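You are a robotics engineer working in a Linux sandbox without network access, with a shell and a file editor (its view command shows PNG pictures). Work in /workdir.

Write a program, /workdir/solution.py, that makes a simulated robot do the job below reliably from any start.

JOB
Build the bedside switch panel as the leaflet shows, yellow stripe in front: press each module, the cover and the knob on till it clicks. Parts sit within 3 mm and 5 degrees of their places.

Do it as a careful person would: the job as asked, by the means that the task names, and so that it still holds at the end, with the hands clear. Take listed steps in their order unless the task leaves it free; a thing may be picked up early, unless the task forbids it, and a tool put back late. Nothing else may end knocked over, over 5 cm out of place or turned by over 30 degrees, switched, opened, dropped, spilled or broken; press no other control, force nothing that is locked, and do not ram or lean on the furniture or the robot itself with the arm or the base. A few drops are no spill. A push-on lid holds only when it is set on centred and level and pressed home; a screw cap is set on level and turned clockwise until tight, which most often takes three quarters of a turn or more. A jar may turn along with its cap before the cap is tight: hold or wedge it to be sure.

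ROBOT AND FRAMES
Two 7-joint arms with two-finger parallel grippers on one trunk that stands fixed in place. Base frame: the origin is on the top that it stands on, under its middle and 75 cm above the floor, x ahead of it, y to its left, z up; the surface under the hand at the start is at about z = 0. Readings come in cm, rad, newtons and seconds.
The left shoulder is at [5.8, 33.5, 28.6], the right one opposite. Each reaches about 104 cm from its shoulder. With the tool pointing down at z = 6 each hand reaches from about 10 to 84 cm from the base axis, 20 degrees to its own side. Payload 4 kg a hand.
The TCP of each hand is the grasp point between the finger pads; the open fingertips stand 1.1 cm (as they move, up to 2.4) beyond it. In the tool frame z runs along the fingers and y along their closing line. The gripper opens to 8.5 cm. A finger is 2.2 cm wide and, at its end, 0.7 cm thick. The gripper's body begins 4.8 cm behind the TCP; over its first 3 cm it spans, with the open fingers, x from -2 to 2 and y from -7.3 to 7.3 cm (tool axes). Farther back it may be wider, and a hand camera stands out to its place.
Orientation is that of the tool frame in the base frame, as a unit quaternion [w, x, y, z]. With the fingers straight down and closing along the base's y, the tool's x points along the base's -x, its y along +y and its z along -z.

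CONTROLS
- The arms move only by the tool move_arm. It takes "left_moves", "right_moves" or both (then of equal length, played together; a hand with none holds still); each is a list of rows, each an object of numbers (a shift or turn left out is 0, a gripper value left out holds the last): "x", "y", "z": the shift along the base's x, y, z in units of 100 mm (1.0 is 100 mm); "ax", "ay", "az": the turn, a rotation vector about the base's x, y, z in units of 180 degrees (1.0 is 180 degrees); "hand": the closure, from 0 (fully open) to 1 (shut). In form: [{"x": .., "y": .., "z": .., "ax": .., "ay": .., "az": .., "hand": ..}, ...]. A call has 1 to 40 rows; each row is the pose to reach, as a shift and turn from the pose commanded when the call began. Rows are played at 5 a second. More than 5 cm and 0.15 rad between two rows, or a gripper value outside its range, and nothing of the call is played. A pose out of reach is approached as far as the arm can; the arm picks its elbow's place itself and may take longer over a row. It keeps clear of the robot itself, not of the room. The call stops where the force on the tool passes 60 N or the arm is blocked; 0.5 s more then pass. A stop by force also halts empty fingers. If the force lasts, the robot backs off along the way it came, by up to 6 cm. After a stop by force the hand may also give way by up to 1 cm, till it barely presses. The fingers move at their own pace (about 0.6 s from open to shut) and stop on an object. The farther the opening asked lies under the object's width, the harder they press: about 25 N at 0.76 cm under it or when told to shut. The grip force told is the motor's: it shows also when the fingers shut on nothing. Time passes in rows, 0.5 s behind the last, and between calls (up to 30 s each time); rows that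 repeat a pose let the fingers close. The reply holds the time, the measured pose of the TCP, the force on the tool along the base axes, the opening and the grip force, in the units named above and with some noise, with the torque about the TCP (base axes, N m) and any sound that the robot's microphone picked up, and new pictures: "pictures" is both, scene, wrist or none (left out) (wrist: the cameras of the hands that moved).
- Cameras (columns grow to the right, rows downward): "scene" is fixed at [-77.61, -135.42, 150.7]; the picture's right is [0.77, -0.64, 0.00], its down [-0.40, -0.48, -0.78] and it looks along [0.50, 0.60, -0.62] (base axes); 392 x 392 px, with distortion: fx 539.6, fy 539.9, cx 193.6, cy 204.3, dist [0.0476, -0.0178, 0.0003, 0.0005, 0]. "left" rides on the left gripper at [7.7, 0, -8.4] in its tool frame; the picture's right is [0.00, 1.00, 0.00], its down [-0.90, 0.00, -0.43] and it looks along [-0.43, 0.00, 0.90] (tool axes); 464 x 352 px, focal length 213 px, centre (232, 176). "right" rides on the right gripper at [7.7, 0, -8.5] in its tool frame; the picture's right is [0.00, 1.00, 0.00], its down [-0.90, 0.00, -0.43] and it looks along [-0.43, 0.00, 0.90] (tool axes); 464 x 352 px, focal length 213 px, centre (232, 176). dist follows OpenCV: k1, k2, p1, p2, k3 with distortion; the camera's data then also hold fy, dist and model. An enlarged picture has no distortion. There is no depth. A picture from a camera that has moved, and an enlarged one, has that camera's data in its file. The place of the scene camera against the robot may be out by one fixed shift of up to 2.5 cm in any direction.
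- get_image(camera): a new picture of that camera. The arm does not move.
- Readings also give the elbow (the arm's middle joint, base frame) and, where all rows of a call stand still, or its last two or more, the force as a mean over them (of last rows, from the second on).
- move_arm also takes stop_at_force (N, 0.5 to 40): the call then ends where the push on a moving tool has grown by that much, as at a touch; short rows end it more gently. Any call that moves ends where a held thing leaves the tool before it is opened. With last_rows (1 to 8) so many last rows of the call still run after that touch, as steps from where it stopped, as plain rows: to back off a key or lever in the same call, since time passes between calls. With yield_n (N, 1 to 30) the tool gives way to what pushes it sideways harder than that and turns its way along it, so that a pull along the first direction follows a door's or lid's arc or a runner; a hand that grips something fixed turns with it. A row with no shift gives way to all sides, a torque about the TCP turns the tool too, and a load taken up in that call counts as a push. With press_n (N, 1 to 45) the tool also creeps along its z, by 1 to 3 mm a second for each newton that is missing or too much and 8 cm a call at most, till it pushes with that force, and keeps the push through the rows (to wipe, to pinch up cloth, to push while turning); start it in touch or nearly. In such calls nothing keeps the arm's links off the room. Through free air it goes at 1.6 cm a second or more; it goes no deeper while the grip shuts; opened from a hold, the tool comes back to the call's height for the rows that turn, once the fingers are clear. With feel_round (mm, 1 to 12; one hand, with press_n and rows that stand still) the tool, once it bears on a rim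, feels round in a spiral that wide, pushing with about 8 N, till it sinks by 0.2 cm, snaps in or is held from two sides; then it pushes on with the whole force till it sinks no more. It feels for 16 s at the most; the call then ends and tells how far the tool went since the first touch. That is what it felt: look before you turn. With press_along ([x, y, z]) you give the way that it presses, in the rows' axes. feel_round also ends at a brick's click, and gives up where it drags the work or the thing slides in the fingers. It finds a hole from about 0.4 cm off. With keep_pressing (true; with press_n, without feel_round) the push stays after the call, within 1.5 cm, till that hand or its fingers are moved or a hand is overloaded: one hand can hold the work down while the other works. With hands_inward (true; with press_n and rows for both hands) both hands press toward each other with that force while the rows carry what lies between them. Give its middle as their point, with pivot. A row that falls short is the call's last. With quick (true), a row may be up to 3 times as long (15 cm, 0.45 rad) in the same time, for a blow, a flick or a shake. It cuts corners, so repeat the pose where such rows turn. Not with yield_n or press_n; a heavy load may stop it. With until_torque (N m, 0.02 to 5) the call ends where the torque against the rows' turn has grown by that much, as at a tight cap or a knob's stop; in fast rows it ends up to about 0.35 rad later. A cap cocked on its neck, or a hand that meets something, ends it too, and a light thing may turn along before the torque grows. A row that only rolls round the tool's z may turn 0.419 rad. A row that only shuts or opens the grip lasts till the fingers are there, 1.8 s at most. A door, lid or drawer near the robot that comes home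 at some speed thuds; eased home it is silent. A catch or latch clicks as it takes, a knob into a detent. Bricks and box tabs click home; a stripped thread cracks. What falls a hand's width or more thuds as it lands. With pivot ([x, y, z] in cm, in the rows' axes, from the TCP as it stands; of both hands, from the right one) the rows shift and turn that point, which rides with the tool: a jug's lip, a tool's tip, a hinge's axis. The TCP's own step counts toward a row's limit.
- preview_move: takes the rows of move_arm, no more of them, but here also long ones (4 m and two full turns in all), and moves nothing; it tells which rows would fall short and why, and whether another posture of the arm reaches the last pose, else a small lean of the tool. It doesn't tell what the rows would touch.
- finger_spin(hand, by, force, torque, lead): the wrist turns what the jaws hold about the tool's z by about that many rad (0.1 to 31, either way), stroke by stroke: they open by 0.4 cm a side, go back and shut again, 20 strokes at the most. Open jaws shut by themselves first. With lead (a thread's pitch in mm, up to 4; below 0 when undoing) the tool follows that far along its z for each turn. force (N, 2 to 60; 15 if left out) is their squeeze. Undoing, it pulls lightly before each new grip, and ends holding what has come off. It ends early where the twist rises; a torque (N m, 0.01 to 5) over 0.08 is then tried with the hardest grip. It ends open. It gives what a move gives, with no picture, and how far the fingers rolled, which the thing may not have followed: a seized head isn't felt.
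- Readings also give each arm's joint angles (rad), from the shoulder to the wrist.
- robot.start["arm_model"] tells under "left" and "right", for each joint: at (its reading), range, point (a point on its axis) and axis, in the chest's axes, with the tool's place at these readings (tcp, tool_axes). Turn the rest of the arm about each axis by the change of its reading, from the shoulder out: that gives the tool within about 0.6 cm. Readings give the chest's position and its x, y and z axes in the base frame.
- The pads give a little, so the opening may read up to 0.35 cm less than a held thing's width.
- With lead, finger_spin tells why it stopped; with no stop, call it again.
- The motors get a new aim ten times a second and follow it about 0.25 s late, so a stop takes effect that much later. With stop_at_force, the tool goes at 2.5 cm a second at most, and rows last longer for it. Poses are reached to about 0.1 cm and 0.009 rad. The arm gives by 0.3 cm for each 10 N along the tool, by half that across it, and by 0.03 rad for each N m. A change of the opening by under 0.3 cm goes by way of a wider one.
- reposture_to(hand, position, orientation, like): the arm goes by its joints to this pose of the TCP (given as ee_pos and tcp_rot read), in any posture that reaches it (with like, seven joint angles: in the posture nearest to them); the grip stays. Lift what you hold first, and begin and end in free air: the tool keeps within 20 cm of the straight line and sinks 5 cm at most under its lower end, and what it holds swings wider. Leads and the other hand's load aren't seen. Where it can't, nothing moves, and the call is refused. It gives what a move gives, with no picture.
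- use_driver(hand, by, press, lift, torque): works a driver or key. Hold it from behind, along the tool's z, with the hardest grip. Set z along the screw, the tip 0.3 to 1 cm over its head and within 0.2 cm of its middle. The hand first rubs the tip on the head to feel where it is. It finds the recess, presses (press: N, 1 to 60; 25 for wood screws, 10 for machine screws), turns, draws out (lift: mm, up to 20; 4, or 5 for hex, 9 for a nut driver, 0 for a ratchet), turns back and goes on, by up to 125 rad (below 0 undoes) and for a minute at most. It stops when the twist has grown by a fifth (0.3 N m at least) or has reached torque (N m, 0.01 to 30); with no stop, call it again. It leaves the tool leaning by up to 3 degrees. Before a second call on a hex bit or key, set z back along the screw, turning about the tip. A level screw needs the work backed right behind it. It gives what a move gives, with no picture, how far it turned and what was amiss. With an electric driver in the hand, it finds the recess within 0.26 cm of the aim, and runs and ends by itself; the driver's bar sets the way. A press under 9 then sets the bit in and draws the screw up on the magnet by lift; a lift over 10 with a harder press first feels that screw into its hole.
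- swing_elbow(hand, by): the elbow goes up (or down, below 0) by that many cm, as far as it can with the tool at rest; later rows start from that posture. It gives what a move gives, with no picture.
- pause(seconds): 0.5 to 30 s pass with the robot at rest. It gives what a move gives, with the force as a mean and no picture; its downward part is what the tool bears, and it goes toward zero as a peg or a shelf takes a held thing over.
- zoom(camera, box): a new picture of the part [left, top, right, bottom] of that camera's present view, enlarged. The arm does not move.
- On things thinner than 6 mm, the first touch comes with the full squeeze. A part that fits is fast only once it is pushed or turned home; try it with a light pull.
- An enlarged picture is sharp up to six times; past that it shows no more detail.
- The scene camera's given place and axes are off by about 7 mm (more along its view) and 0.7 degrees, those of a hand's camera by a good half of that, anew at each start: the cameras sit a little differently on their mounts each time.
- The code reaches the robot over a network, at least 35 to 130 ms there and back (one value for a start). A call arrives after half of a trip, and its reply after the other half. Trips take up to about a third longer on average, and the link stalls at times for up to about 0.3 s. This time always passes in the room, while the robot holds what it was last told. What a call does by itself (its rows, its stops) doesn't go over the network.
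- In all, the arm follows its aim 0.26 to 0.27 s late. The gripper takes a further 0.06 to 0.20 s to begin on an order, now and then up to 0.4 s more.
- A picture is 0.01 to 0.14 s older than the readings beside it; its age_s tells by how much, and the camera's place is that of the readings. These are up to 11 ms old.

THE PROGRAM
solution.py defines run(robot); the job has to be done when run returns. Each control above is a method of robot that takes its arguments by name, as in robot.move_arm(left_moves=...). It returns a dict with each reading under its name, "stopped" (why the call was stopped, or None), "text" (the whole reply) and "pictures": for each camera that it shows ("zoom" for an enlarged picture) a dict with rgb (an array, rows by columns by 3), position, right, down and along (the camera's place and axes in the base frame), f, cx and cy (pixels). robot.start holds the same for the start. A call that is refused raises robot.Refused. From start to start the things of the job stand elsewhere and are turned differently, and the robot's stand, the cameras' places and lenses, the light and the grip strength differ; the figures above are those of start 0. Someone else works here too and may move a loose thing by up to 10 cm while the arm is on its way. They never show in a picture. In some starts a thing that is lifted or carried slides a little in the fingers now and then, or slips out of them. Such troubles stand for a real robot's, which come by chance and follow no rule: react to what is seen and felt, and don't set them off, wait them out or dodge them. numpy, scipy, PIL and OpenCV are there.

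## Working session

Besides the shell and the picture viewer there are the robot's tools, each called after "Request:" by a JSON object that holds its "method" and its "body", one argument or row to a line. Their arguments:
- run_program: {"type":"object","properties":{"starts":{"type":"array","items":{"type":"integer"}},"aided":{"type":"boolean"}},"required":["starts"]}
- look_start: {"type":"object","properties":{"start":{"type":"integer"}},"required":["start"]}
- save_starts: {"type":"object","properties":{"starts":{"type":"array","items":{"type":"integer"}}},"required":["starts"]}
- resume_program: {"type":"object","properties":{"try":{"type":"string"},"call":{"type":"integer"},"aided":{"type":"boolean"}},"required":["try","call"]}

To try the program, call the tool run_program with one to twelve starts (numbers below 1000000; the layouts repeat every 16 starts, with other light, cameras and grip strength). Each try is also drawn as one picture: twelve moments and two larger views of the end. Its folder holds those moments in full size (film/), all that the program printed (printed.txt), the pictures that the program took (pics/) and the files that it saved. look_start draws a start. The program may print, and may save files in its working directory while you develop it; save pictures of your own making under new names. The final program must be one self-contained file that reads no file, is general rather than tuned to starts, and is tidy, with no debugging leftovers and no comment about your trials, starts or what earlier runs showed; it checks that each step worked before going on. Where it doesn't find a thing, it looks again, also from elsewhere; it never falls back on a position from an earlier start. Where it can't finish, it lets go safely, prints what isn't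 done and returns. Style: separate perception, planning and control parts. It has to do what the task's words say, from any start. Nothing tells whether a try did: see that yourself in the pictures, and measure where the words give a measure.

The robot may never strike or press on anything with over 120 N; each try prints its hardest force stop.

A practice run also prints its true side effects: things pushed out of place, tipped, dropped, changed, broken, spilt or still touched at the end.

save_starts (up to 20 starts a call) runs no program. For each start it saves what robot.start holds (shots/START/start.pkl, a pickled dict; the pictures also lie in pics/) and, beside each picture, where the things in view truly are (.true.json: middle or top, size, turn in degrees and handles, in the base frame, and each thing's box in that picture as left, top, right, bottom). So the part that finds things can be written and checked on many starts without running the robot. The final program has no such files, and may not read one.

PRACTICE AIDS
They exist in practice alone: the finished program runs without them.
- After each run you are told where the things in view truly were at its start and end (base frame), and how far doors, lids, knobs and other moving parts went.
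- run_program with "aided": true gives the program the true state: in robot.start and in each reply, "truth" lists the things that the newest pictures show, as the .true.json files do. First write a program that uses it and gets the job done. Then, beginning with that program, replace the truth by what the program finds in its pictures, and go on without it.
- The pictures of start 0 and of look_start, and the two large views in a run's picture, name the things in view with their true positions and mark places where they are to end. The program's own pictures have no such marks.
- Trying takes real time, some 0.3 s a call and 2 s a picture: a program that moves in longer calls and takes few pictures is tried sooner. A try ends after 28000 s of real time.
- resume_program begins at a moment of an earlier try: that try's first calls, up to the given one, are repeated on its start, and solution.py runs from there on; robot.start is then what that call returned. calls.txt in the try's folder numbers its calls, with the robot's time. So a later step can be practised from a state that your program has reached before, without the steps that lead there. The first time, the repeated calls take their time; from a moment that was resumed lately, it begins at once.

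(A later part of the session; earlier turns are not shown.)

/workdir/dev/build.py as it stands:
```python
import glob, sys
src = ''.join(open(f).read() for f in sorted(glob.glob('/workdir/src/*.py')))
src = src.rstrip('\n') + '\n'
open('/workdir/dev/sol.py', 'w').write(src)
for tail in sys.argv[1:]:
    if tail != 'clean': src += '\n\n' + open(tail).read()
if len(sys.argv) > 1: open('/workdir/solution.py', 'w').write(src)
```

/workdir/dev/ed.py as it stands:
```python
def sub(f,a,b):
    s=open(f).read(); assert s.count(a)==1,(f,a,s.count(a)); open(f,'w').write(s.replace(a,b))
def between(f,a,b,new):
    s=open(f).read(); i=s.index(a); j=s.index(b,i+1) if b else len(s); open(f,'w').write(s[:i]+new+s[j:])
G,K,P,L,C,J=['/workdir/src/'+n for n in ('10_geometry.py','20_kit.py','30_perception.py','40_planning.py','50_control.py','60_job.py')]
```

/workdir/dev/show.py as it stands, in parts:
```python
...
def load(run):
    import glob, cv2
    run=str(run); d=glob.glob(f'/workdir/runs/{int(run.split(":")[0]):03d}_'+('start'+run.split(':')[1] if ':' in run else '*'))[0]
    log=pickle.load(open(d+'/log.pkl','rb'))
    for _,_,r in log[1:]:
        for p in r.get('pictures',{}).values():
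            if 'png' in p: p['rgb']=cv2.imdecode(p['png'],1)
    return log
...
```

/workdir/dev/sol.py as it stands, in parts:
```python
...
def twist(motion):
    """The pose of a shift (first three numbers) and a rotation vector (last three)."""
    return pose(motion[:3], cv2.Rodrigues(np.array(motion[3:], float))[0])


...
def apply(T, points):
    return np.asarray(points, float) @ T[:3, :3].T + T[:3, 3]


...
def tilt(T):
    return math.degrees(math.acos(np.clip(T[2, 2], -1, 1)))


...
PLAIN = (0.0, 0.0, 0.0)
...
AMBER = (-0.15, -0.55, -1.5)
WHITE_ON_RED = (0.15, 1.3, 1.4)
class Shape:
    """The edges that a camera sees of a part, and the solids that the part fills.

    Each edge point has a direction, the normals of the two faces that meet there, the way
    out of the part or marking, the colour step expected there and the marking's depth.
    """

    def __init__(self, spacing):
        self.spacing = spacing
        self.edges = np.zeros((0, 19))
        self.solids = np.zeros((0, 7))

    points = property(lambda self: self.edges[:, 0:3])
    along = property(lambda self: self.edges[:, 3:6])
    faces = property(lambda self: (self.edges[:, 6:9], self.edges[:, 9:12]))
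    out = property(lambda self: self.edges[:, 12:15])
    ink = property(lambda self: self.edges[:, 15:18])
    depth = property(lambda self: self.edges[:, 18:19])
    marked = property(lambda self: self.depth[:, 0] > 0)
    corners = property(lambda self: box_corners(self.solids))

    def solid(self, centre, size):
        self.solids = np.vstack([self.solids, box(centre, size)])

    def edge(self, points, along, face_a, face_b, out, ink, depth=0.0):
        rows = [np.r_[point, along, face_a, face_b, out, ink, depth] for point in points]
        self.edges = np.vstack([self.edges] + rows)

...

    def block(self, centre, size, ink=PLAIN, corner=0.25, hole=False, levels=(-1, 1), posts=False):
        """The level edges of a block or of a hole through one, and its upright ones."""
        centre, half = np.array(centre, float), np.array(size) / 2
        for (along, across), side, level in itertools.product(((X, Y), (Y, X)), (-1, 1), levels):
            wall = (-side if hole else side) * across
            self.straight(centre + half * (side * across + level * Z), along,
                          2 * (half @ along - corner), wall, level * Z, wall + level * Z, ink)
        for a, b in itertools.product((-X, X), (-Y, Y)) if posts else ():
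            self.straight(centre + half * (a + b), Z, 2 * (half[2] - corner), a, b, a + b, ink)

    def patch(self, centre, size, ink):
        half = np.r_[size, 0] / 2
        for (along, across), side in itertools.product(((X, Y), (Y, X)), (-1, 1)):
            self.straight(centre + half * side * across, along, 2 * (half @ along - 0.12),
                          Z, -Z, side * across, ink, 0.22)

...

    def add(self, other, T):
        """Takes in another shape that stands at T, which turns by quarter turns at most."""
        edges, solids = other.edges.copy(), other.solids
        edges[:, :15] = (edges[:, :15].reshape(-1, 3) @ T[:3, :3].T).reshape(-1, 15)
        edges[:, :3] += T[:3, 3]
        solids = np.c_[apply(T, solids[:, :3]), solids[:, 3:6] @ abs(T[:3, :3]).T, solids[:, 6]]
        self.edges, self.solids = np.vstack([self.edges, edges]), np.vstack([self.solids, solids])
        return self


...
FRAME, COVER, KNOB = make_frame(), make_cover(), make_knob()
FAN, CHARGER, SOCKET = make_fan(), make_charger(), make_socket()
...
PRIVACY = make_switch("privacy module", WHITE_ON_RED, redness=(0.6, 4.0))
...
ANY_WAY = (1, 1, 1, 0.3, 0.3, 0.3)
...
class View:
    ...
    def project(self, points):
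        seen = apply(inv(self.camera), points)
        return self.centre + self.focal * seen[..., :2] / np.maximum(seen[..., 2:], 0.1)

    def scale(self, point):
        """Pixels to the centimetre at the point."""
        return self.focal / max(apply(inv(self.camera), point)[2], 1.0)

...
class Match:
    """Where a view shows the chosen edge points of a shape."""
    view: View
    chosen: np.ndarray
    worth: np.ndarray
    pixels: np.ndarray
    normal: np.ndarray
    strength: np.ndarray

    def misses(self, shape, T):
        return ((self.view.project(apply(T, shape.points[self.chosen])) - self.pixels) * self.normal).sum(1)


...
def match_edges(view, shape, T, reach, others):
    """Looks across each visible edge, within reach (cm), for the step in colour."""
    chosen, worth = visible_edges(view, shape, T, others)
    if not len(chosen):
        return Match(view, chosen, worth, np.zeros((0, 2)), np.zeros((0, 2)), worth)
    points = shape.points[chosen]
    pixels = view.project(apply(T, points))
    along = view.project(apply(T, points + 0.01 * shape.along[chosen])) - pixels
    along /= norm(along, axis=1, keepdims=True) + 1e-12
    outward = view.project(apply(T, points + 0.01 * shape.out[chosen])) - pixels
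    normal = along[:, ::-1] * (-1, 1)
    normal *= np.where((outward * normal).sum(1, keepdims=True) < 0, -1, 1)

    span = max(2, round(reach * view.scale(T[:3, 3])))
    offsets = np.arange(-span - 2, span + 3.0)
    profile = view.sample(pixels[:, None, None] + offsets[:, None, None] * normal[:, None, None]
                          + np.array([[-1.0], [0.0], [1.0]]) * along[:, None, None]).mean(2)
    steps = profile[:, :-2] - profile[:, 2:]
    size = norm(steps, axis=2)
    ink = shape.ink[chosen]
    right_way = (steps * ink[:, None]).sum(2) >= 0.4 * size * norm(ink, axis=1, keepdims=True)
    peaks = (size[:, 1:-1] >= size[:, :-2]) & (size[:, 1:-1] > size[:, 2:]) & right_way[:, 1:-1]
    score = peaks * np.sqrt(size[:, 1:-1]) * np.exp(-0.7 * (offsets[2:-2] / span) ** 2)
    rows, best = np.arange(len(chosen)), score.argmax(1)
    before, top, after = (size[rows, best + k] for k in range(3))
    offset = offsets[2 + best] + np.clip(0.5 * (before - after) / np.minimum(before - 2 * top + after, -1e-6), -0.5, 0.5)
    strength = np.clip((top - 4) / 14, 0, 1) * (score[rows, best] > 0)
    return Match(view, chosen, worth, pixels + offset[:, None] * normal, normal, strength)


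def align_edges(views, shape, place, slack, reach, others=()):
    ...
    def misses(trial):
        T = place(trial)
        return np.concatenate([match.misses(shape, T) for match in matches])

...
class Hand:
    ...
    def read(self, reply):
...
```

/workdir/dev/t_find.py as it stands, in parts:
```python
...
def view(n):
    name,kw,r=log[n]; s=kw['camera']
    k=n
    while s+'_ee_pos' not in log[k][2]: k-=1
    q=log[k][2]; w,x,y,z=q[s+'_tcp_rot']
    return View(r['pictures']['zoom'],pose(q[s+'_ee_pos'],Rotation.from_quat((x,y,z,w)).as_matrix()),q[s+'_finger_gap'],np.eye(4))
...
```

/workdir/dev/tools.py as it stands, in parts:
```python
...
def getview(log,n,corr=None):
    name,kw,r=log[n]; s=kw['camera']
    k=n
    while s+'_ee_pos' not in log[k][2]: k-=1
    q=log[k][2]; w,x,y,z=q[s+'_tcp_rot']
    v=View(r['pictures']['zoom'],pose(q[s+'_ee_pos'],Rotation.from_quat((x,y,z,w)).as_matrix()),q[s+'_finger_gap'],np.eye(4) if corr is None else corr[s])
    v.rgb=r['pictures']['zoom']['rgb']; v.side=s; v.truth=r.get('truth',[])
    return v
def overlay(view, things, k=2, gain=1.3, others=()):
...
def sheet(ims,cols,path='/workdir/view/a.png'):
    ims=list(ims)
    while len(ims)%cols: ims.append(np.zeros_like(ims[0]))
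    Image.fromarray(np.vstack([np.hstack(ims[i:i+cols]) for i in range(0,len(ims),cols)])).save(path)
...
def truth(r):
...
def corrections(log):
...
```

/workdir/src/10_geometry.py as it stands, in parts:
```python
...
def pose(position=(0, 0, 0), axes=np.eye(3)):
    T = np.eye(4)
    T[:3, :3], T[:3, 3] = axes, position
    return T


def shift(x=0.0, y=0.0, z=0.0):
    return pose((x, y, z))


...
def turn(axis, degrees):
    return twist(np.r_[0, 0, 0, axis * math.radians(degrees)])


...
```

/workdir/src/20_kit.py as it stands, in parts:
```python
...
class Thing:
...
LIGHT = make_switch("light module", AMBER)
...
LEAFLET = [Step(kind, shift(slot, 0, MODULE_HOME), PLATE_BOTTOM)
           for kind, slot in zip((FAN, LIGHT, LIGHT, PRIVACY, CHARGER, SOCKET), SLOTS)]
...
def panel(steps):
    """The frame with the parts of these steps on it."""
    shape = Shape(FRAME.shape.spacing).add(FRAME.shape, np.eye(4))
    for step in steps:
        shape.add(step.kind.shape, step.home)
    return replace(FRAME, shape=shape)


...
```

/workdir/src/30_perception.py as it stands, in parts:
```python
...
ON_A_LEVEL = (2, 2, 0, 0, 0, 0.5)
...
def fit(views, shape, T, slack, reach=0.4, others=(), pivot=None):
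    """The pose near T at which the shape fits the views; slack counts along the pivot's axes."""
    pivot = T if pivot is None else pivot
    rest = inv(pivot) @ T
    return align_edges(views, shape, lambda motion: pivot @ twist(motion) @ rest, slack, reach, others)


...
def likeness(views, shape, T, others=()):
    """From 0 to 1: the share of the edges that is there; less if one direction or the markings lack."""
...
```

Request:
{"method": "run_program", "body": {
  "starts": [0,6],
  "aided": true
}}

```text
start 0: the program ran to its end; ended at 391 s after 160 calls; force stops 0; side effects: none; picture: runs/011_start0/film.png
truly, at the start (base frame, cm): switch frame middle [24.6, -0.2, 1.8], turned -91.0 degrees; fan module middle [22.0, 22.0, 3.0], turned -90.0 degrees; light module middle [31.0, 19.0, 2.6], turned -90.0 degrees; light module middle [22.0, 32.0, 2.6], turned -90.0 degrees; privacy module middle [29.3, 31.0, 2.6], turned -52.0 degrees; charger module middle [29.5, 24.6, 2.5], turned 158.0 degrees; three pin module middle [22.0, -22.0, 2.5], turned -90.0 degrees; fan knob middle [22.0, -32.0, 1.6], turned -90.0 degrees; cover plate middle [31.0, -27.0, 2.1], turned -90.0 degrees; kettle switch middle [47.8, 18.4, 19.7], turned to 0.0 degrees (shut 0.0, open 14.0); kettle lid middle [48.4, 28.6, 19.2], turned to -0.0 degrees (shut 0.0, open 80.0); kettle middle [48.2, 25.8, 10.8], turned -93.0 degrees; switch panel leaflet middle [51.2, -27.7, 13.3], turned -90.0 degrees; kettle base middle [48.3, 28.5, 1.2], turned -93.0 degrees; kettle cord middle [59.2, 15.6, 0.4]; kettle plug middle [67.9, 41.0, 7.0], turned -90.0 degrees
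truly, at the end (base frame, cm): switch frame middle [24.6, -0.2, 1.8], turned -91.0 degrees; fan module middle [24.7, 6.5, 3.5], turned -91.0 degrees; light module middle [24.7, 3.1, 3.1], turned -91.0 degrees; light module middle [24.6, 0.9, 3.1], turned -91.0 degrees; privacy module middle [22.0, 19.3, 2.9], turned 92.0 degrees; charger module middle [29.5, 24.6, 2.5], turned 158.0 degrees; three pin module middle [22.0, -22.0, 2.5], turned -90.0 degrees; fan knob middle [22.0, -32.0, 1.6], turned -90.0 degrees; cover plate middle [31.0, -27.0, 2.1], turned -90.0 degrees; kettle lid middle [48.4, 28.6, 19.2], turned to -0.0 degrees (shut 0.0, open 80.0); hair dryer middle [46.0, 72.4, 41.8], turned -89.0 degrees; kettle switch middle [47.8, 18.4, 19.7], turned to 0.0 degrees (shut 0.0, open 14.0); lid middle [53.5, -62.0, 21.0], turned -80.0 degrees; coiled cord middle [42.3, 74.1, 26.4]; switch panel leaflet middle [51.2, -27.7, 13.3], turned -90.0 degrees; kettle middle [48.2, 25.8, 10.8], turned -93.0 degrees
truly, parts that move: kettle switch turns from 0 (shut) to 14 (open) degrees: 0 at the start, 0 to 0 on the way, 0 at the end; kettle lid turns from 0 (shut) to 80 (open) degrees: -0 at the start, -0 to -0 on the way, -0 at the end; middle desk drawer slides from 0 (shut) to 350 (open) mm: 0 at the start, 0 to 0 on the way, 0 at the end; left desk drawer slides from 0 (shut) to 350 (open) mm: 0 at the start, 0 to 0 on the way, 0 at the end
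Setback: the privacy module slipped out of the fingers.
Setback: the privacy module has moved.
Setback: the right arm has no clear way.
Setback: the right arm has no clear way.
Setback: the right arm has no clear way.
Setback: the right arm has no clear way.
Setback: the right arm has no clear way.
Setback: the right arm has no clear way.
Setback: the right arm has no clear way.
Setback: the right arm has no clear way.
Setback: the right arm has no clear way.
Setback: the right arm has no clear way.
Setback: the right arm has no clear way.
Setback: the right arm has no clear way.
Not done: privacy module, charger module, three pin module, cover, knob.
calls 161 pictures 51 cpu 74

start 6: the program ran to its end; ended at 952 s after 262 calls; force stops 0; side effects: glass tipped; glass was pushed out of place; picture: runs/011_start6/film.png
truly, at the start (base frame, cm): switch frame middle [21.0, 0.0, 1.8], turned -90.0 degrees; fan module middle [17.0, 22.0, 3.0], turned -90.0 degrees; light module middle [26.0, 19.0, 2.6], turned -90.0 degrees; light module middle [17.0, 32.0, 2.6], turned -90.0 degrees; privacy module middle [26.0, 32.0, 2.6], turned -90.0 degrees; charger module middle [26.0, 25.5, 2.5], turned -90.0 degrees; fan knob middle [17.0, -32.0, 1.6], turned -90.0 degrees; cover plate middle [26.0, -27.0, 2.1], turned -90.0 degrees; kettle switch middle [42.8, 18.4, 19.7], turned to 0.0 degrees (shut 0.0, open 14.0); kettle lid middle [43.4, 28.6, 19.2], turned to -0.0 degrees (shut 0.0, open 80.0); kettle middle [43.2, 25.8, 10.8], turned -93.0 degrees; switch panel leaflet middle [46.2, -27.5, 13.3], turned -90.0 degrees; kettle base middle [43.3, 28.5, 1.2], turned -93.0 degrees; kettle cord middle [54.2, 15.6, 0.4]; module board middle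 [21.5, 25.5, 0.4], turned -90.0 degrees; glass middle [35.5, 44.4, 5.0], turned -70.0 degrees
truly, at the end (base frame, cm): switch frame middle [21.0, 0.0, 1.8], turned -90.0 degrees; fan module middle [21.0, 6.8, 3.5], turned -90.0 degrees; light module middle [21.0, 3.4, 3.1], turned -90.0 degrees; light module middle [36.6, 50.1, 1.1], turned 80.0 degrees; privacy module middle [26.0, 29.5, 1.9], turned -90.0 degrees; charger module middle [26.0, 25.5, 2.5], turned -90.0 degrees; three pin module middle [17.0, -22.0, 2.5], turned -90.0 degrees; fan knob middle [17.0, -32.0, 1.6], turned -90.0 degrees; cover plate middle [26.0, -27.0, 2.1], turned -90.0 degrees; kettle lid middle [43.4, 28.6, 19.2], turned to -0.0 degrees (shut 0.0, open 80.0); lid middle [48.5, -62.0, 21.0], turned -80.0 degrees; kettle switch middle [42.8, 18.4, 19.7], turned to 0.0 degrees (shut 0.0, open 14.0); spray trigger middle [43.7, 59.0, 16.7], turned to -0.0 degrees (shut 0.0, open 20.0); switch panel leaflet middle [46.2, -27.5, 13.3], turned -90.0 degrees; coiled cord middle [37.3, 74.1, 26.4]; kettle middle [43.2, 25.8, 10.8], turned -93.0 degrees
truly, parts that move: kettle switch turns from 0 (shut) to 14 (open) degrees: 0 at the start, 0 to 0 on the way, 0 at the end; kettle lid turns from 0 (shut) to 80 (open) degrees: -0 at the start, -0 to -0 on the way, -0 at the end; spray trigger turns from 0 (shut) to 20 (open) degrees: -0 at the start, -0 to -0 on the way, -0 at the end; middle desk drawer slides from 0 (shut) to 350 (open) mm: 0 at the start, 0 to 0 on the way, 0 at the end; left desk drawer slides from 0 (shut) to 350 (open) mm: 0 at the start, 0 to 0 on the way, 0 at the end; kettle socket switch turns from 0 (shut) to 14 (open) degrees: 14 at the start, 14 to 14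 on the way, 14 at the end; wall socket switch turns from 0 (shut) to 14 (open) degrees: 0 at the start, 0 to 0 on the way, 0 at the end
Setback: the frame is no longer where it was.
Setback: the light module slipped out of the fingers.
Setback: no way was found to grip the light module.
Setback: no way was found to grip the light module.
Setback: no way was found to grip the light module.
Setback: no way was found to grip the light module.
Setback: no way was found to grip the light module.
Setback: the right arm was stopped on its way.
Setback: the right arm was stopped on its way.
Setback: the right arm was stopped on its way.
Setback: the right arm was stopped on its way.
Setback: the right arm was stopped on its way.
Setback: the right arm was stopped on its way.
Setback: the right arm was stopped on its way.
Not done: light module, privacy module, charger module, three pin module, cover, knob.
calls 263 pictures 101 cpu 393
```

```bash
cd /workdir; head -60 runs/011_start0/notes.txt | cut -c1-210; echo; head -64 runs/011_start6/notes.txt | cut -c1-250
```

```text
[30]   survey -> three@[ 22.03 -22.01   0.8 ],-89,0,s0.97 fan m@[22.05 22.11  0.8 ],-90,0,s0.95 cover@[ 31.06 -26.94   1.57],90,1,s0.94 charg@[29.58 24.66  0.8 ],157,0,s0.94 light@[31.03 19.04  0.8 ],-90,0,s0.9
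[30] pick right fan m@[22.05 22.11  0.8 ],-90,0,s0.95 g(w=4.45,c=0.0,lean=0) 
[34]    re fan m@[22.08 22.08  0.86],-90,0,s0.95 0.08
[37]    re fan m@[22.08 22.03  0.8 ],-90,1,s0.95 0.07
[41]   look_at_load -> fan m@[24.9   6.58  6.3 ],-90,0,s0.97  
[41]    frame frame@[24.68 -0.22  0.  ],-91,0,s0.87
[47]      [24.68, 6.59, 5.99] F=[-0.9, -1.5, 0.6] gap=4.45 snap : the force on the tool changed by as much as 
[51]    placed fan m@[-0.08  0.01  0.13],-0,1,s0.98
[51]    frame frame@[24.66 -0.2   0.  ],-91,0,s0.94
[51]    placed fan m@[-0.07  0.01  0.13],-0,1,s0.98
[51] pick left light@[31.03 19.04  0.8 ],-90,0,s0.94 g(w=4.45,c=0.0,lean=0) 
[54]    re light@[31.12 19.01  0.91],-90,0,s0.94 0.12
[57]    re light@[31.17 19.06  0.81],-90,0,s0.94 0.12
[61]   look_at_load -> light@[24.9   3.25  6.  ],-91,2,s0.93  
[61]    frame frame@[24.66 -0.17  0.  ],-92,0,s0.98
[67]      [24.64, 2.74, 6.08] F=[-1.6, 4.4, 15.0] gap=4.48 snap  
[71]    placed light@[0.05 0.04 0.17],-0,2,s0.92
[71]    frame frame@[24.67 -0.18  0.  ],-92,0,s0.98
[71]    placed light@[0.04 0.03 0.17],-0,2,s0.92
[71] pick right light@[22.13 32.11  0.8 ],-91,0,s0.93 g(w=4.45,c=0.0,lean=12) 
[75]    re light@[22.05 32.09  0.9 ],-90,0,s0.93 0.11
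[78]    re light@[22.07 32.04  0.81],-90,0,s0.93 0.1
[82]   look_at_load -> light@[24.52  0.83  5.95],-92,0,s0.98  
[82]    frame frame@[24.65 -0.21  0.  ],-91,0,s0.88
[88]      [24.59, 0.34, 6.18] F=[-1.0, -5.8, 16.1] gap=4.53 snap  
[92]    placed light@[ 0.09 -0.05  0.22],-0,3,s0.94
[92]    frame frame@[24.61 -0.21  0.  ],-91,0,s0.88
[92]    placed light@[ 0.09 -0.03  0.22],0,3,s0.94
[92] pick right priva@[29.42 31.06  0.8 ],-52,0,s0.84 g(w=4.45,c=0.0,lean=0) 
[94]    re priva@[29.36 31.07  0.84],-51,0,s0.84 0.11
[97]    re priva@[29.41 31.05  0.79],-52,0,s0.84 0.08
[99]      [26.96, 14.51, 10.7] F=[-1.7, 0.1, -1.9] gap=2.35  : the held thing left the tool; the commanded 
[99] SETBACK the privacy module slipped out of the fingers
[99] search priva
[113]   search -> three@[ 22.03 -22.01   0.8 ],-89,0,s0.97 charg@[29.67 24.7   0.8 ],157,0,s0.95 cover@[ 31.06 -26.94   1.57],90,1,s0.94 knob@[ 22.1 -32.    0.8],5,0,s0.90 priva@[31.57 18.89  3.89],-68,176,s0.6
[113] pick right priva@[31.57 18.89  3.89],-68,176,s0.68 g(w=1.71,c=3.5,lean=135) 
[117]    re priva@[31.29 18.63  4.59],-68,175,s0.68 1.05
[120]    re priva@[31.21 18.54  4.94],-68,177,s0.68 0.47
[120] SETBACK the privacy module has moved
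[121] search priva
[140]   search -> three@[ 22.03 -22.01   0.8 ],-89,0,s0.97 cover@[ 31.06 -26.94   1.57],90,1,s0.94 charg@[29.55 24.69  0.8 ],158,0,s0.94 knob@[ 22.1 -32.    0.8],5,0,s0.90 priva@[31.53 18.92  4.05],111,177,s0.6
[140] pick right priva@[31.53 18.92  4.05],111,177,s0.66 g(w=1.71,c=3.5,lean=135) 
[145]    re priva@[31.31 18.7   4.61],112,180,s0.66 0.67
[148]    re priva@[31.41 18.76  4.53],111,178,s0.66 0.14
[149] set_down 
[153]   look_at_load -> priva@[20.06 19.15  6.23],-90,97,s0.87  
[155]      [19.14, 19.29, 4.09] F=[-0.3, 0.3, 0.3] gap=1.88  : the force on the tool changed by as much as 
[157] search priva
[157] SETBACK the right arm has no clear way
[158] search priva
[158] SETBACK the right arm has no clear way
[158] search priva
[158] SETBACK the right arm has no clear way
[158] search priva
[158] SETBACK the right arm has no clear way
[158] search priva
[158] SETBACK the right arm has no clear way
[158] search priva
[158] SETBACK the right arm has no clear way
[158] search priva

[30]   survey -> fan m@[17.16 22.    0.8 ],-90,0,s0.98 three@[ 17.09 -21.98   0.8 ],-90,0,s0.96 charg@[26.17 25.48  0.8 ],90,0,s0.96 cover@[ 26.07 -27.04   1.58],90,0,s0.94 light@[26.16 18.98  0.8 ],-90,0,s0.94 light@[17.19 31.99  0.8 ],-90,0,s0.92 k
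[30] pick right fan m@[17.16 22.    0.8 ],-90,0,s0.98 g(w=4.45,c=0.0,lean=0) 
[34]    re fan m@[17.07 22.05  0.9 ],-90,0,s0.98 0.12
[37]    re fan m@[17.06 22.01  0.85],-90,1,s0.98 0.06
[41]   look_at_load -> fan m@[21.24  6.62  6.23],-91,0,s0.96  
[41]    frame frame@[ 2.102e+01 -2.000e-02  0.000e+00],-90,0,s0.89
[45]      [21.01, 6.82, 6.17] F=[-1.8, -3.1, 14.7] gap=4.55 snap  
[49]    placed fan m@[-0.09  0.01  0.16],0,1,s0.99
[49]    frame frame@[21.02 -0.03  0.  ],-90,0,s0.94
[49]    placed fan m@[-0.09  0.02  0.16],0,1,s0.99
[49] pick right light@[26.16 18.98  0.8 ],-90,0,s0.94 g(w=4.45,c=0.0,lean=0) 
[51]    re light@[26.07 19.02  0.91],-90,0,s0.94 0.11
[54]    re light@[26.06 19.01  0.86],-91,0,s0.94 0.06
[58]   look_at_load -> light@[21.04  3.19  6.03],-91,0,s0.87  
[58]    frame frame@[21.04 -0.05  0.  ],-90,0,s0.96
[64]      [21.05, 3.05, 6.1] F=[-1.2, -3.6, 15.2] gap=4.49 snap  
[68]    placed light@[-0.01 -0.01  0.19],0,3,s0.96
[68]    frame frame@[21.04 -0.04  0.  ],-90,0,s0.94
[68]    placed light@[-0.   -0.01  0.19],0,3,s0.96
[68] pick left light@[17.19 31.99  0.8 ],-90,0,s0.92 g(w=4.45,c=0.0,lean=45) 
[71]    re light@[17.19 32.09  0.86],-90,0,s0.92 0.12
[74]    re light@[17.17 32.25  0.82],-89,1,s0.92 0.22
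[78]   look_at_load -> light@[21.22  1.32  6.37],-91,2,s0.78  
[78]    frame frame@[33.47 47.08  0.  ],-91,0,s0.63
[82]   look_at_load -> light@[32.99 49.76  7.26],-91,8,s0.57  
[82] SETBACK the frame is no longer where it was
[84]      [33.75, 45.5, 9.82] F=[1.4, -0.5, 2.3] gap=1.0  the held thing left the tool; the commanded p 
[84] SETBACK the light module slipped out of the fingers
[85] find_frame 
[87] search light
[93]   search -> three@[ 17.09 -21.98   0.8 ],-90,0,s0.96 charg@[26.17 25.48  0.8 ],90,0,s0.96 cover@[ 26.07 -27.04   1.58],90,0,s0.94 knob@[ 17.02 -31.99   0.8 ],12,0,s0.90 light@[37.04 51.82  0.96],88,85,s0.84
[93] SETBACK no way was found to grip the light module
[93] search light
[106]   search -> three@[ 17.09 -21.98   0.8 ],-90,0,s0.96 charg@[26.17 25.48  0.8 ],90,0,s0.96 cover@[ 26.07 -27.04   1.58],90,0,s0.94 knob@[ 17.02 -31.99   0.8 ],12,0,s0.90 light@[37.04 51.84  0.97],-101,85,s0.82
[106] SETBACK no way was found to grip the light module
[106] search light
[119]   search -> three@[ 17.09 -21.98   0.8 ],-90,0,s0.96 charg@[26.17 25.48  0.8 ],90,0,s0.96 cover@[ 26.07 -27.04   1.58],90,0,s0.94 knob@[ 17.02 -31.99   0.8 ],12,0,s0.90 light@[37.02 51.85  0.96],76,86,s0.89
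[119] SETBACK no way was found to grip the light module
[119] search light
[145]   search -> three@[ 17.09 -21.98   0.8 ],-90,0,s0.96 cover@[ 26.07 -27.04   1.58],90,0,s0.94 charg@[26.13 25.51  0.8 ],90,0,s0.91 knob@[ 17.02 -31.99   0.8 ],12,0,s0.90 light@[37.04 51.85  0.97],80,86,s0.91
[145] SETBACK no way was found to grip the light module
[145] search light
[177]   search -> three@[ 17.09 -21.98   0.8 ],-90,0,s0.96 cover@[ 26.07 -27.04   1.58],90,0,s0.94 charg@[26.16 25.49  0.8 ],90,0,s0.94 knob@[ 17.02 -31.99   0.8 ],12,0,s0.90 light@[26.32 30.08  3.54],90,175,s0.59
[177] SETBACK no way was found to grip the light module
[177] search light
[229]   search -> charg@[26.16 25.5   0.8 ],90,0,s0.98 three@[ 17.09 -21.98   0.8 ],-90,0,s0.96 cover@[ 26.07 -27.04   1.58],90,0,s0.94 knob@[ 17.02 -31.99   0.8 ],12,0,s0.90 light@[22.93 -5.91  4.73],8,157,s0.54
[229] pick right light@[22.93 -5.91  4.73],8,157,s0.54 g(w=3.72,c=3.0,lean=122) 
[231]      [19.28, -10.47, 14.62] F=[-0.3, 0.2, 0.1] gap=4.68   REACH
[231] SETBACK the right arm was stopped on its way
[231] search light
[234]   search -> three@[ 17.09 -21.98   0.8 ],-90,0,s0.96 cover@[ 26.07 -27.04   1.58],90,0,s0.94 knob@[ 17.02 -31.99   0.8 ],12,0,s0.90 charg@[26.14 25.53  0.8 ],90,0,s0.89 light@[22.93 -5.91  4.73],8,157,s0.54
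[234] pick right light@[22.93 -5.91  4.73],8,157,s0.54 g(w=3.72,c=3.0,lean=122) 
[236]      [19.41, -10.45, 14.73] F=[-0.3, 0.1, -0.2] gap=4.69   REACH
[236] SETBACK the right arm was stopped on its way
[236] search light
[239]   search -> three@[ 17.09 -21.98   0.8 ],-90,0,s0.96 cover@[ 26.07 -27.04   1.58],90,0,s0.94 charg@[26.13 25.48  0.8 ],90,0,s0.91 knob@[ 17.02 -31.99   0.8 ],12,0,s0.90 light@[22.93 -5.91  4.73],8,157,s0.54
[239] pick right light@[22.93 -5.91  4.73],8,157,s0.54 g(w=3.72,c=3.0,lean=122) 
[241]      [19.36, -10.39, 14.74] F=[0.5, 0.2, 0.3] gap=4.69   REACH
[241] SETBACK the right arm was stopped on its way
[241] search light
[244]   search -> three@[ 17.09 -21.98   0.8 ],-90,0,s0.96 cover@[ 26.07 -27.04   1.58],90,0,s0.94 knob@[ 17.02 -31.99   0.8 ],12,0,s0.90 charg@[26.14 25.52  0.8 ],90,0,s0.90 light@[22.93 -5.91  4.73],8,157,s0.54
[244] pick right light@[22.93 -5.91  4.73],8,157,s0.54 g(w=3.72,c=3.0,lean=122) 
[246]      [19.38, -10.52, 14.83] F=[0.0, -0.3, -0.4] gap=4.68   REACH
[246] SETBACK the right arm was stopped on its way
```

View /workdir/runs/011_start6/film.png

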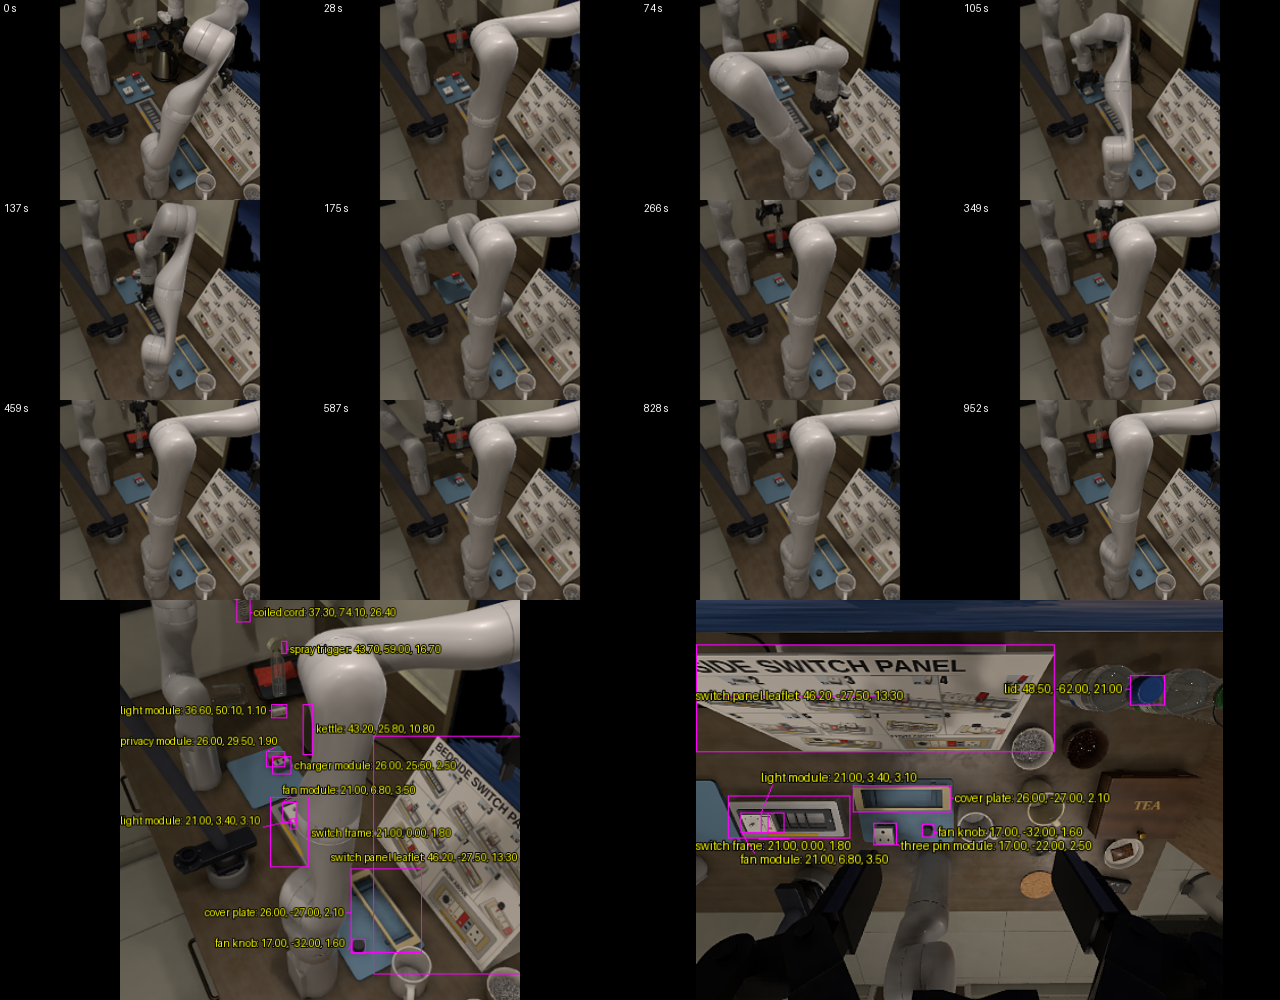

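```bash
cd /workdir/dev; export OMP_NUM_THREADS=1; cat > t3.py <<'E'
from tools import *
ims=[]
log=show.load('11:6'); corr,F=corrections(log)
V=[getview(log,n,corr) for n in (77,78)]
fr=Thing(panel(LEAFLET[:2]),F)
held=Thing(LIGHT,shift(21.22,1.32,6.37)@turn(Z,-91))
fr.pose=fit(V,fr.kind.shape,fr.pose,ON_A_LEVEL,others=[held]); print(fr.pose[:3,3],likeness(V,fr.kind.shape,fr.pose,[held]))
ims+=[overlay(v,[fr,held],1.5,1.2,[held]) for v in V]
print([(t['name'],t['centre'],t['tilt']) for n in (74,77) for t in log[n][2]['truth'] if 'priv' in t['name']])
log=show.load('11:0'); corr,F=corrections(log)
for n in (117,120):
    v=getview(log,n,corr); print([t for t in v.truth if 'priv' in t['name']])
    ims.append(overlay(v,[],1.5,1.5))
sheet(ims,2)
E
python3 t3.py; python3 show.py 11:6 69 84;  python3 show.py 11:0 148 158 t q | grep -v zoom
```

```text
[21.17  0.21  0.  ] 0.3956521739130435
[('privacy module', [26.0, 32.0, 2.6], 0), ('privacy module', [26.0, 32.0, 2.6], 0)]
[{'name': 'privacy module', 'centre': [31.3, 18.7, 2.5], 'size': [2.2, 4.5, 3.6], 'yaw': -68.0, 'tilt': 176, 'foot_top_z': [0.5, 4.4]}]
[{'name': 'privacy module', 'centre': [31.3, 18.7, 2.5], 'size': [2.2, 4.5, 3.6], 'yaw': -68.0, 'tilt': 176, 'foot_top_z': [0.5, 4.4]}]
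69 move_ r 23  160.0 [41.02, -39.96, 43.91] F [0.0, -0.2, 0.5] gap 8.48 0.0  
70 move_ l 22  165.4 [17.19, 25.37, 9.66] F [0.2, -0.1, -1.1] gap 5.45 0.0  
71 zoom left f 1197.6 
72 move_ l 4  166.9 [17.21, 28.73, 6.79] F [0.1, 0.4, 0.2] gap 5.45 0.0  
73 move_ l 11 {'stop_at_force': 5} 169.7 [17.19, 30.49, 4.94] F [-1.4, -0.3, -0.3] gap 5.45 0.0  
74 zoom left f 833.3 
75 move_ l 1  171.6 [17.2, 30.47, 4.93] F [-0.1, 0.4, 0.9] gap 4.47 32.2  
76 move_ l 16  175.4 [21.0, -0.53, 10.33] F [0.0, -0.7, -0.7] gap 4.47 32.2  
77 zoom left f 213.0 
78 zoom left f 494.5 
79 move_ l 24  184.8 [33.14, 46.6, 20.83] F [-1.1, -1.5, 0.0] gap 4.47 31.7  
80 move_ l 6  186.6 [32.77, 46.9, 11.02] F [-4.0, 3.9, 21.7] gap 4.47 31.4  
81 zoom left f 213.0 
82 zoom left f 464.2 
83 move_ l 24  194.6 [33.61, 45.44, 9.78] F [-0.7, -3.2, 3.2] gap 3.39 0.1  
84 move_ l 2  195.4 [33.75, 45.5, 9.82] F [1.4, -0.5, 2.3] gap 1.0 31.4  stopped in row 1 (left hand): the held thing left the tool; the comman
149 move_ r 1  360.7 [29.92, 18.29, 5.23] F [1.0, 1.0, 0.6] gap 1.88 25.2 q [1.525, 0.85, 0.059, 1.911, 1.604, 0.642, -2.583] [7.88, -1.27, 56.22]  
150 move_ r 24  366.3 [21.91, 18.94, 14.87] F [0.3, -0.1, 0.1] gap 1.88 24.7 q [1.491, 0.784, -0.33, 1.627, 1.147, 1.222, 0.035] [8.82, -3.61, 58.58]  
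151 move_ r 12  369.2 [19.42, 19.11, 7.58] F [1.1, 0.4, -0.6] gap 1.88 24.9 q [1.504, 0.969, -0.391, 1.543, 1.176, 1.288, 0.635] [9.19, 1.29, 52.83]  
154 move_ r 4  370.9 [19.28, 19.45, 6.12] F [-0.2, 0.6, -0.5] gap 1.88 24.8 q [1.59, 1.049, -0.33, 1.513, 1.225, 1.347, 0.553] [5.86, 3.42, 49.45]  
155 move_ r 21 {'stop_at_force': 3} 374.8 [19.14, 19.29, 4.09] F [-0.3, 0.3, 0.3] gap 1.88 24.1 q [1.599, 1.086, -0.319, 1.511, 1.237, 1.33, 0.522] [5.45, 4.04, 48.27]  stopped in row 17 (right hand): the force on the tool changed by as mu
156 move_ r 1  376.0 [19.14, 19.29, 4.09] F [0.2, 0.7, -0.3] gap 2.67 0.0 q [1.599, 1.086, -0.319, 1.511, 1.237, 1.33, 0.522] [5.45, 4.04, 48.27]  
157 move_ r 7  377.9 [13.49, 19.46, 8.56] F [0.3, -0.1, 0.1] gap 2.67 0.1 q [1.681, 1.028, -0.361, 1.456, 1.148, 1.445, 0.569] [2.57, 2.65, 50.57]  
158 move_ r 7  380.1 [8.08, 19.44, 12.65] F [-0.6, -0.3, 0.4] gap 2.67 0.1 q [1.731, 1.007, -0.464, 1.37, 1.122, 1.606, 0.592] [1.08, 1.92, 51.22]  
```

View /workdir/view/a.png

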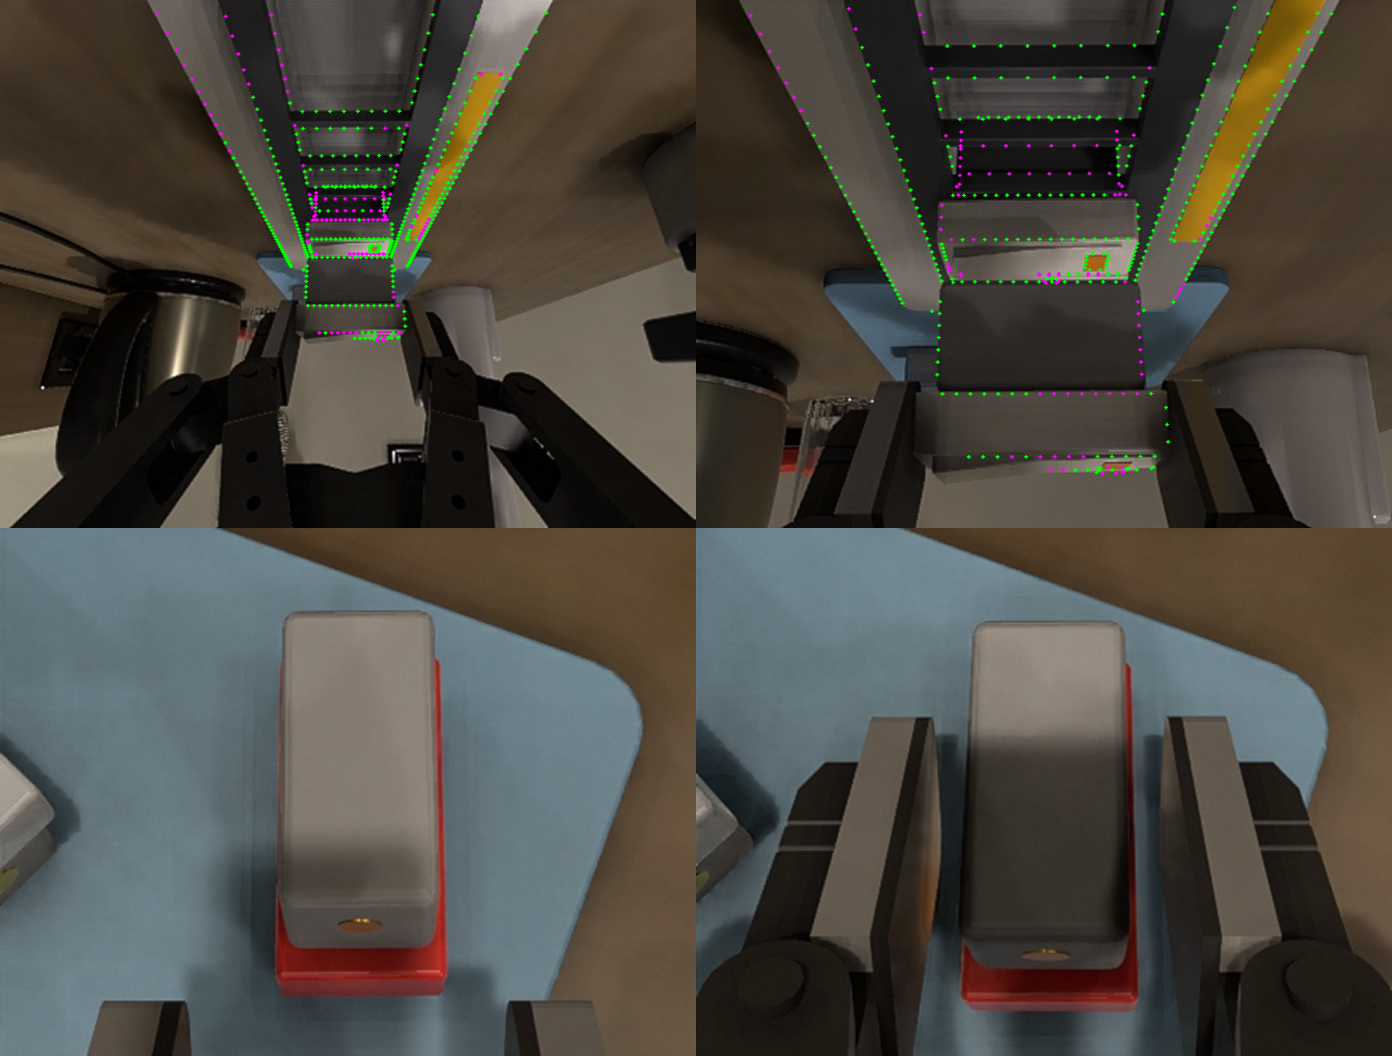

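```bash
cd /workdir/dev; export OMP_NUM_THREADS=1; python3 - <<'E'
from ed import *
sub(K,'''    Each edge point has a direction, the normals of the two faces that meet there, the way
    out of the part or marking, the colour step expected there and the marking's depth.''','''    Each edge point has a direction, the normals of the two faces that meet there, the way out of
    the part or marking, the colour step expected there, the marking's depth and the edge's radius.''')
sub(K,'np.zeros((0, 19))','np.zeros((0, 20))')
sub(K,'''    marked = property''','''    radius = property(lambda self: self.edges[:, 19:20])
    marked = property''')
sub(K,'''ink, depth=0.0):
        rows = [np.r_[point, along, face_a, face_b, out, ink, depth] for point in points]''','''ink, depth=0.0, radius=0.0):
        rows = [np.r_[point, along, face_a, face_b, out, ink, depth, radius] for point in points]''')
sub(K,'ink=PLAIN, corner=0.25, hole=False','ink=PLAIN, corner=0.25, radius=0.0, hole=False')
sub(K,'wall + level * Z, ink)','wall + level * Z, ink, 0.0, radius)')
sub(K,'a, b, a + b, ink)','a, b, a + b, ink, 0.0, radius)')
sub(K,'''    def add(self, other, T):''','''    def contour(self, chosen, eye):
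        """The chosen edge points where the eye sees them: on a rounded edge that is further in."""
        points, (first, second) = self.points[chosen], (normal[chosen] for normal in self.faces)
        sight = eye - points
        shares = [abs((sight * normal).sum(1, keepdims=True)) for normal in (second, first)]
        crease = (sight * first).sum(1, keepdims=True) * (sight * second).sum(1, keepdims=True) > 0
        outward = np.where(crease, first + second, shares[0] * first + shares[1] * second)
        return points + self.radius[chosen] * (outward / (norm(outward, axis=1, keepdims=True) + 1e-9) - first - second)

    def add(self, other, T):''')
sub(P,'''    chosen: np.ndarray
    worth''','''    chosen: np.ndarray
    points: np.ndarray
    worth''')
sub(P,'''    def misses(self, shape, T):
        return ((self.view.project(apply(T, shape.points[self.chosen]))''','''    def misses(self, T):
        return ((self.view.project(apply(T, self.points))''')
sub(P,'''    if not len(chosen):
        return Match(view, chosen, worth, np.zeros((0, 2)), np.zeros((0, 2)), worth)
    points = shape.points[chosen]
''','''    points = shape.contour(chosen, apply(inv(T), view.eye))
    if not len(chosen):
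        return Match(view, chosen, points, worth, np.zeros((0, 2)), np.zeros((0, 2)), worth)
''')
sub(P,'return Match(view, chosen, worth, pixels','return Match(view, chosen, points, worth, pixels')
s=open(P).read().replace('misses(shape, T)','misses(T)'); open(P,'w').write(s)
E
python3 build.py; cat > fitdims.py <<'E'
from tools import *
import sol
from scipy.optimize import least_squares
names=['narrow','wide','L','pb','pt','rp','dw','bl','rb','winz']
x0=np.array([2.2,4.45,4.46,2.2,3.3,.1,.34,3.8,.2,3.42])
def build(x,kind):
    n,w,L,pb,pt,rp,dw,bl,rb,wz=x; W=n if kind.size[0]<3 else w
    s=Shape(0.25); s.spacing=0.25
    class S(Shape):
        def straight(self,middle,along,length,*sides):
            self.edge(middle+np.linspace(-length/2,length/2,8)[:,None]*along,along,*sides)
    s=S(.25)
    plate=(0,0,(pb+pt)/2),(W,L,pt-pb); body=(0,0,pb/2),(W-dw,bl,pb)
    s.block(*plate,radius=rp,posts=True); s.block(*body,corner=.4,radius=rb,levels=(-1,),posts=True); s.solid(*plate); s.solid(*body)
    if kind in (LIGHT,PRIVACY):
        s.patch((0,-1.35,wz),(1,.5),AMBER if kind is LIGHT else WHITE_ON_RED); s.solid((0,.95,3.4),(1.8,1.9,.4))
    else: s.edges=np.vstack([s.edges,kind.shape.edges[kind.shape.marked]+np.r_[0,0,pt-3.3,np.zeros(17)]])
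    return s
groups=[]
for run in ('10:0','10:6','10:12','10:10','11:0','11:6'):
    log=show.load(run); corr,F=corrections(log)
    zs=[k for k,(name,kw,r) in enumerate(log) if name=='zoom']; G={}
    for n in zs[10:]:
        v=getview(log,n,corr)
        if v.tool[2,3]>14 or v.focal<500: continue
        T=[t for t in truth(v.truth) if t.kind not in (FRAME,COVER,KNOB) and (t.tilt<1 and t.pose[2,3]==.8 or t.tilt>170)]
        c=lambda t: norm(v.project(t.centre)-(232,176))
        T=[t for t in T if c(t)<50]
        if T: G.setdefault((tuple(T[0].c),v.side),(T[0],[]))[1].append(v)
    for t,V in G.values():
        if t.tilt>170: t.pose=shift(t.c[0],t.c[1],4.25)@turn(Z,-68)@turn(X,180)
        if len(V)>=2: groups.append([t,V])
print(len(groups))
x=x0.copy()
for it in range(4):
    Ms=[]
    for g in groups:
        t,V=g; s=build(x,t.kind); t.pose=fit(V,s,t.pose,ANY_WAY if t.tilt>170 else (2,2,.05,0,0,.5),.3 if it==0 else .12)
        Ms.append([match_edges(v,s,t.pose,.08,()) for v in V])
    def res(z):
        out=[]; S={k:build(z[:len(x)],k) for k in (FAN,LIGHT,PRIVACY,CHARGER,SOCKET)}
        for i,((t,V),M) in enumerate(zip(groups,Ms)):
            d=z[len(x)+6*i:len(x)+6*i+6]; T=t.pose@twist(d); s=S[t.kind]
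            out.append(d[2:5]/((.3,.1,.1) if t.tilt>170 else (.01,.001,.001)))
            for m in M:
                m.points=s.contour(m.chosen,apply(inv(T),m.view.eye)); out.append(m.misses(T)*m.strength/m.view.scale(T[:3,3])/.05)
        return np.concatenate(out+[(z[:len(x)]-x0)/.3])
    r=least_squares(res,np.r_[x,np.zeros(6*len(groups))],loss='cauchy',f_scale=.5,max_nfev=4)
    x=r.x[:len(x)]; print(dict(zip(names,x.round(3).tolist())),round(r.cost,1))
print([ (t.pose[2,3].round(2),round(tilt(t.pose))) for t,V in groups if t.tilt>170])
E
time python3 fitdims.py
```

```text
19
{'narrow': 2.207, 'wide': 4.462, 'L': 4.492, 'pb': 2.227, 'pt': 3.31, 'rp': 0.125, 'dw': 0.34, 'bl': 3.799, 'rb': 0.227, 'winz': 3.394} 128.5
{'narrow': 2.194, 'wide': 4.451, 'L': 4.492, 'pb': 2.208, 'pt': 3.312, 'rp': 0.118, 'dw': 0.313, 'bl': 3.811, 'rb': 0.258, 'winz': 3.388} 120.7
{'narrow': 2.19, 'wide': 4.447, 'L': 4.491, 'pb': 2.204, 'pt': 3.314, 'rp': 0.115, 'dw': 0.305, 'bl': 3.813, 'rb': 0.266, 'winz': 3.386} 120.8
{'narrow': 2.187, 'wide': 4.443, 'L': 4.491, 'pb': 2.203, 'pt': 3.315, 'rp': 0.112, 'dw': 0.3, 'bl': 3.815, 'rb': 0.269, 'winz': 3.385} 120.9
[(np.float64(4.27), 178)]
real	1m28.273s
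user	1m10.479s
sys	0m14.370s
```

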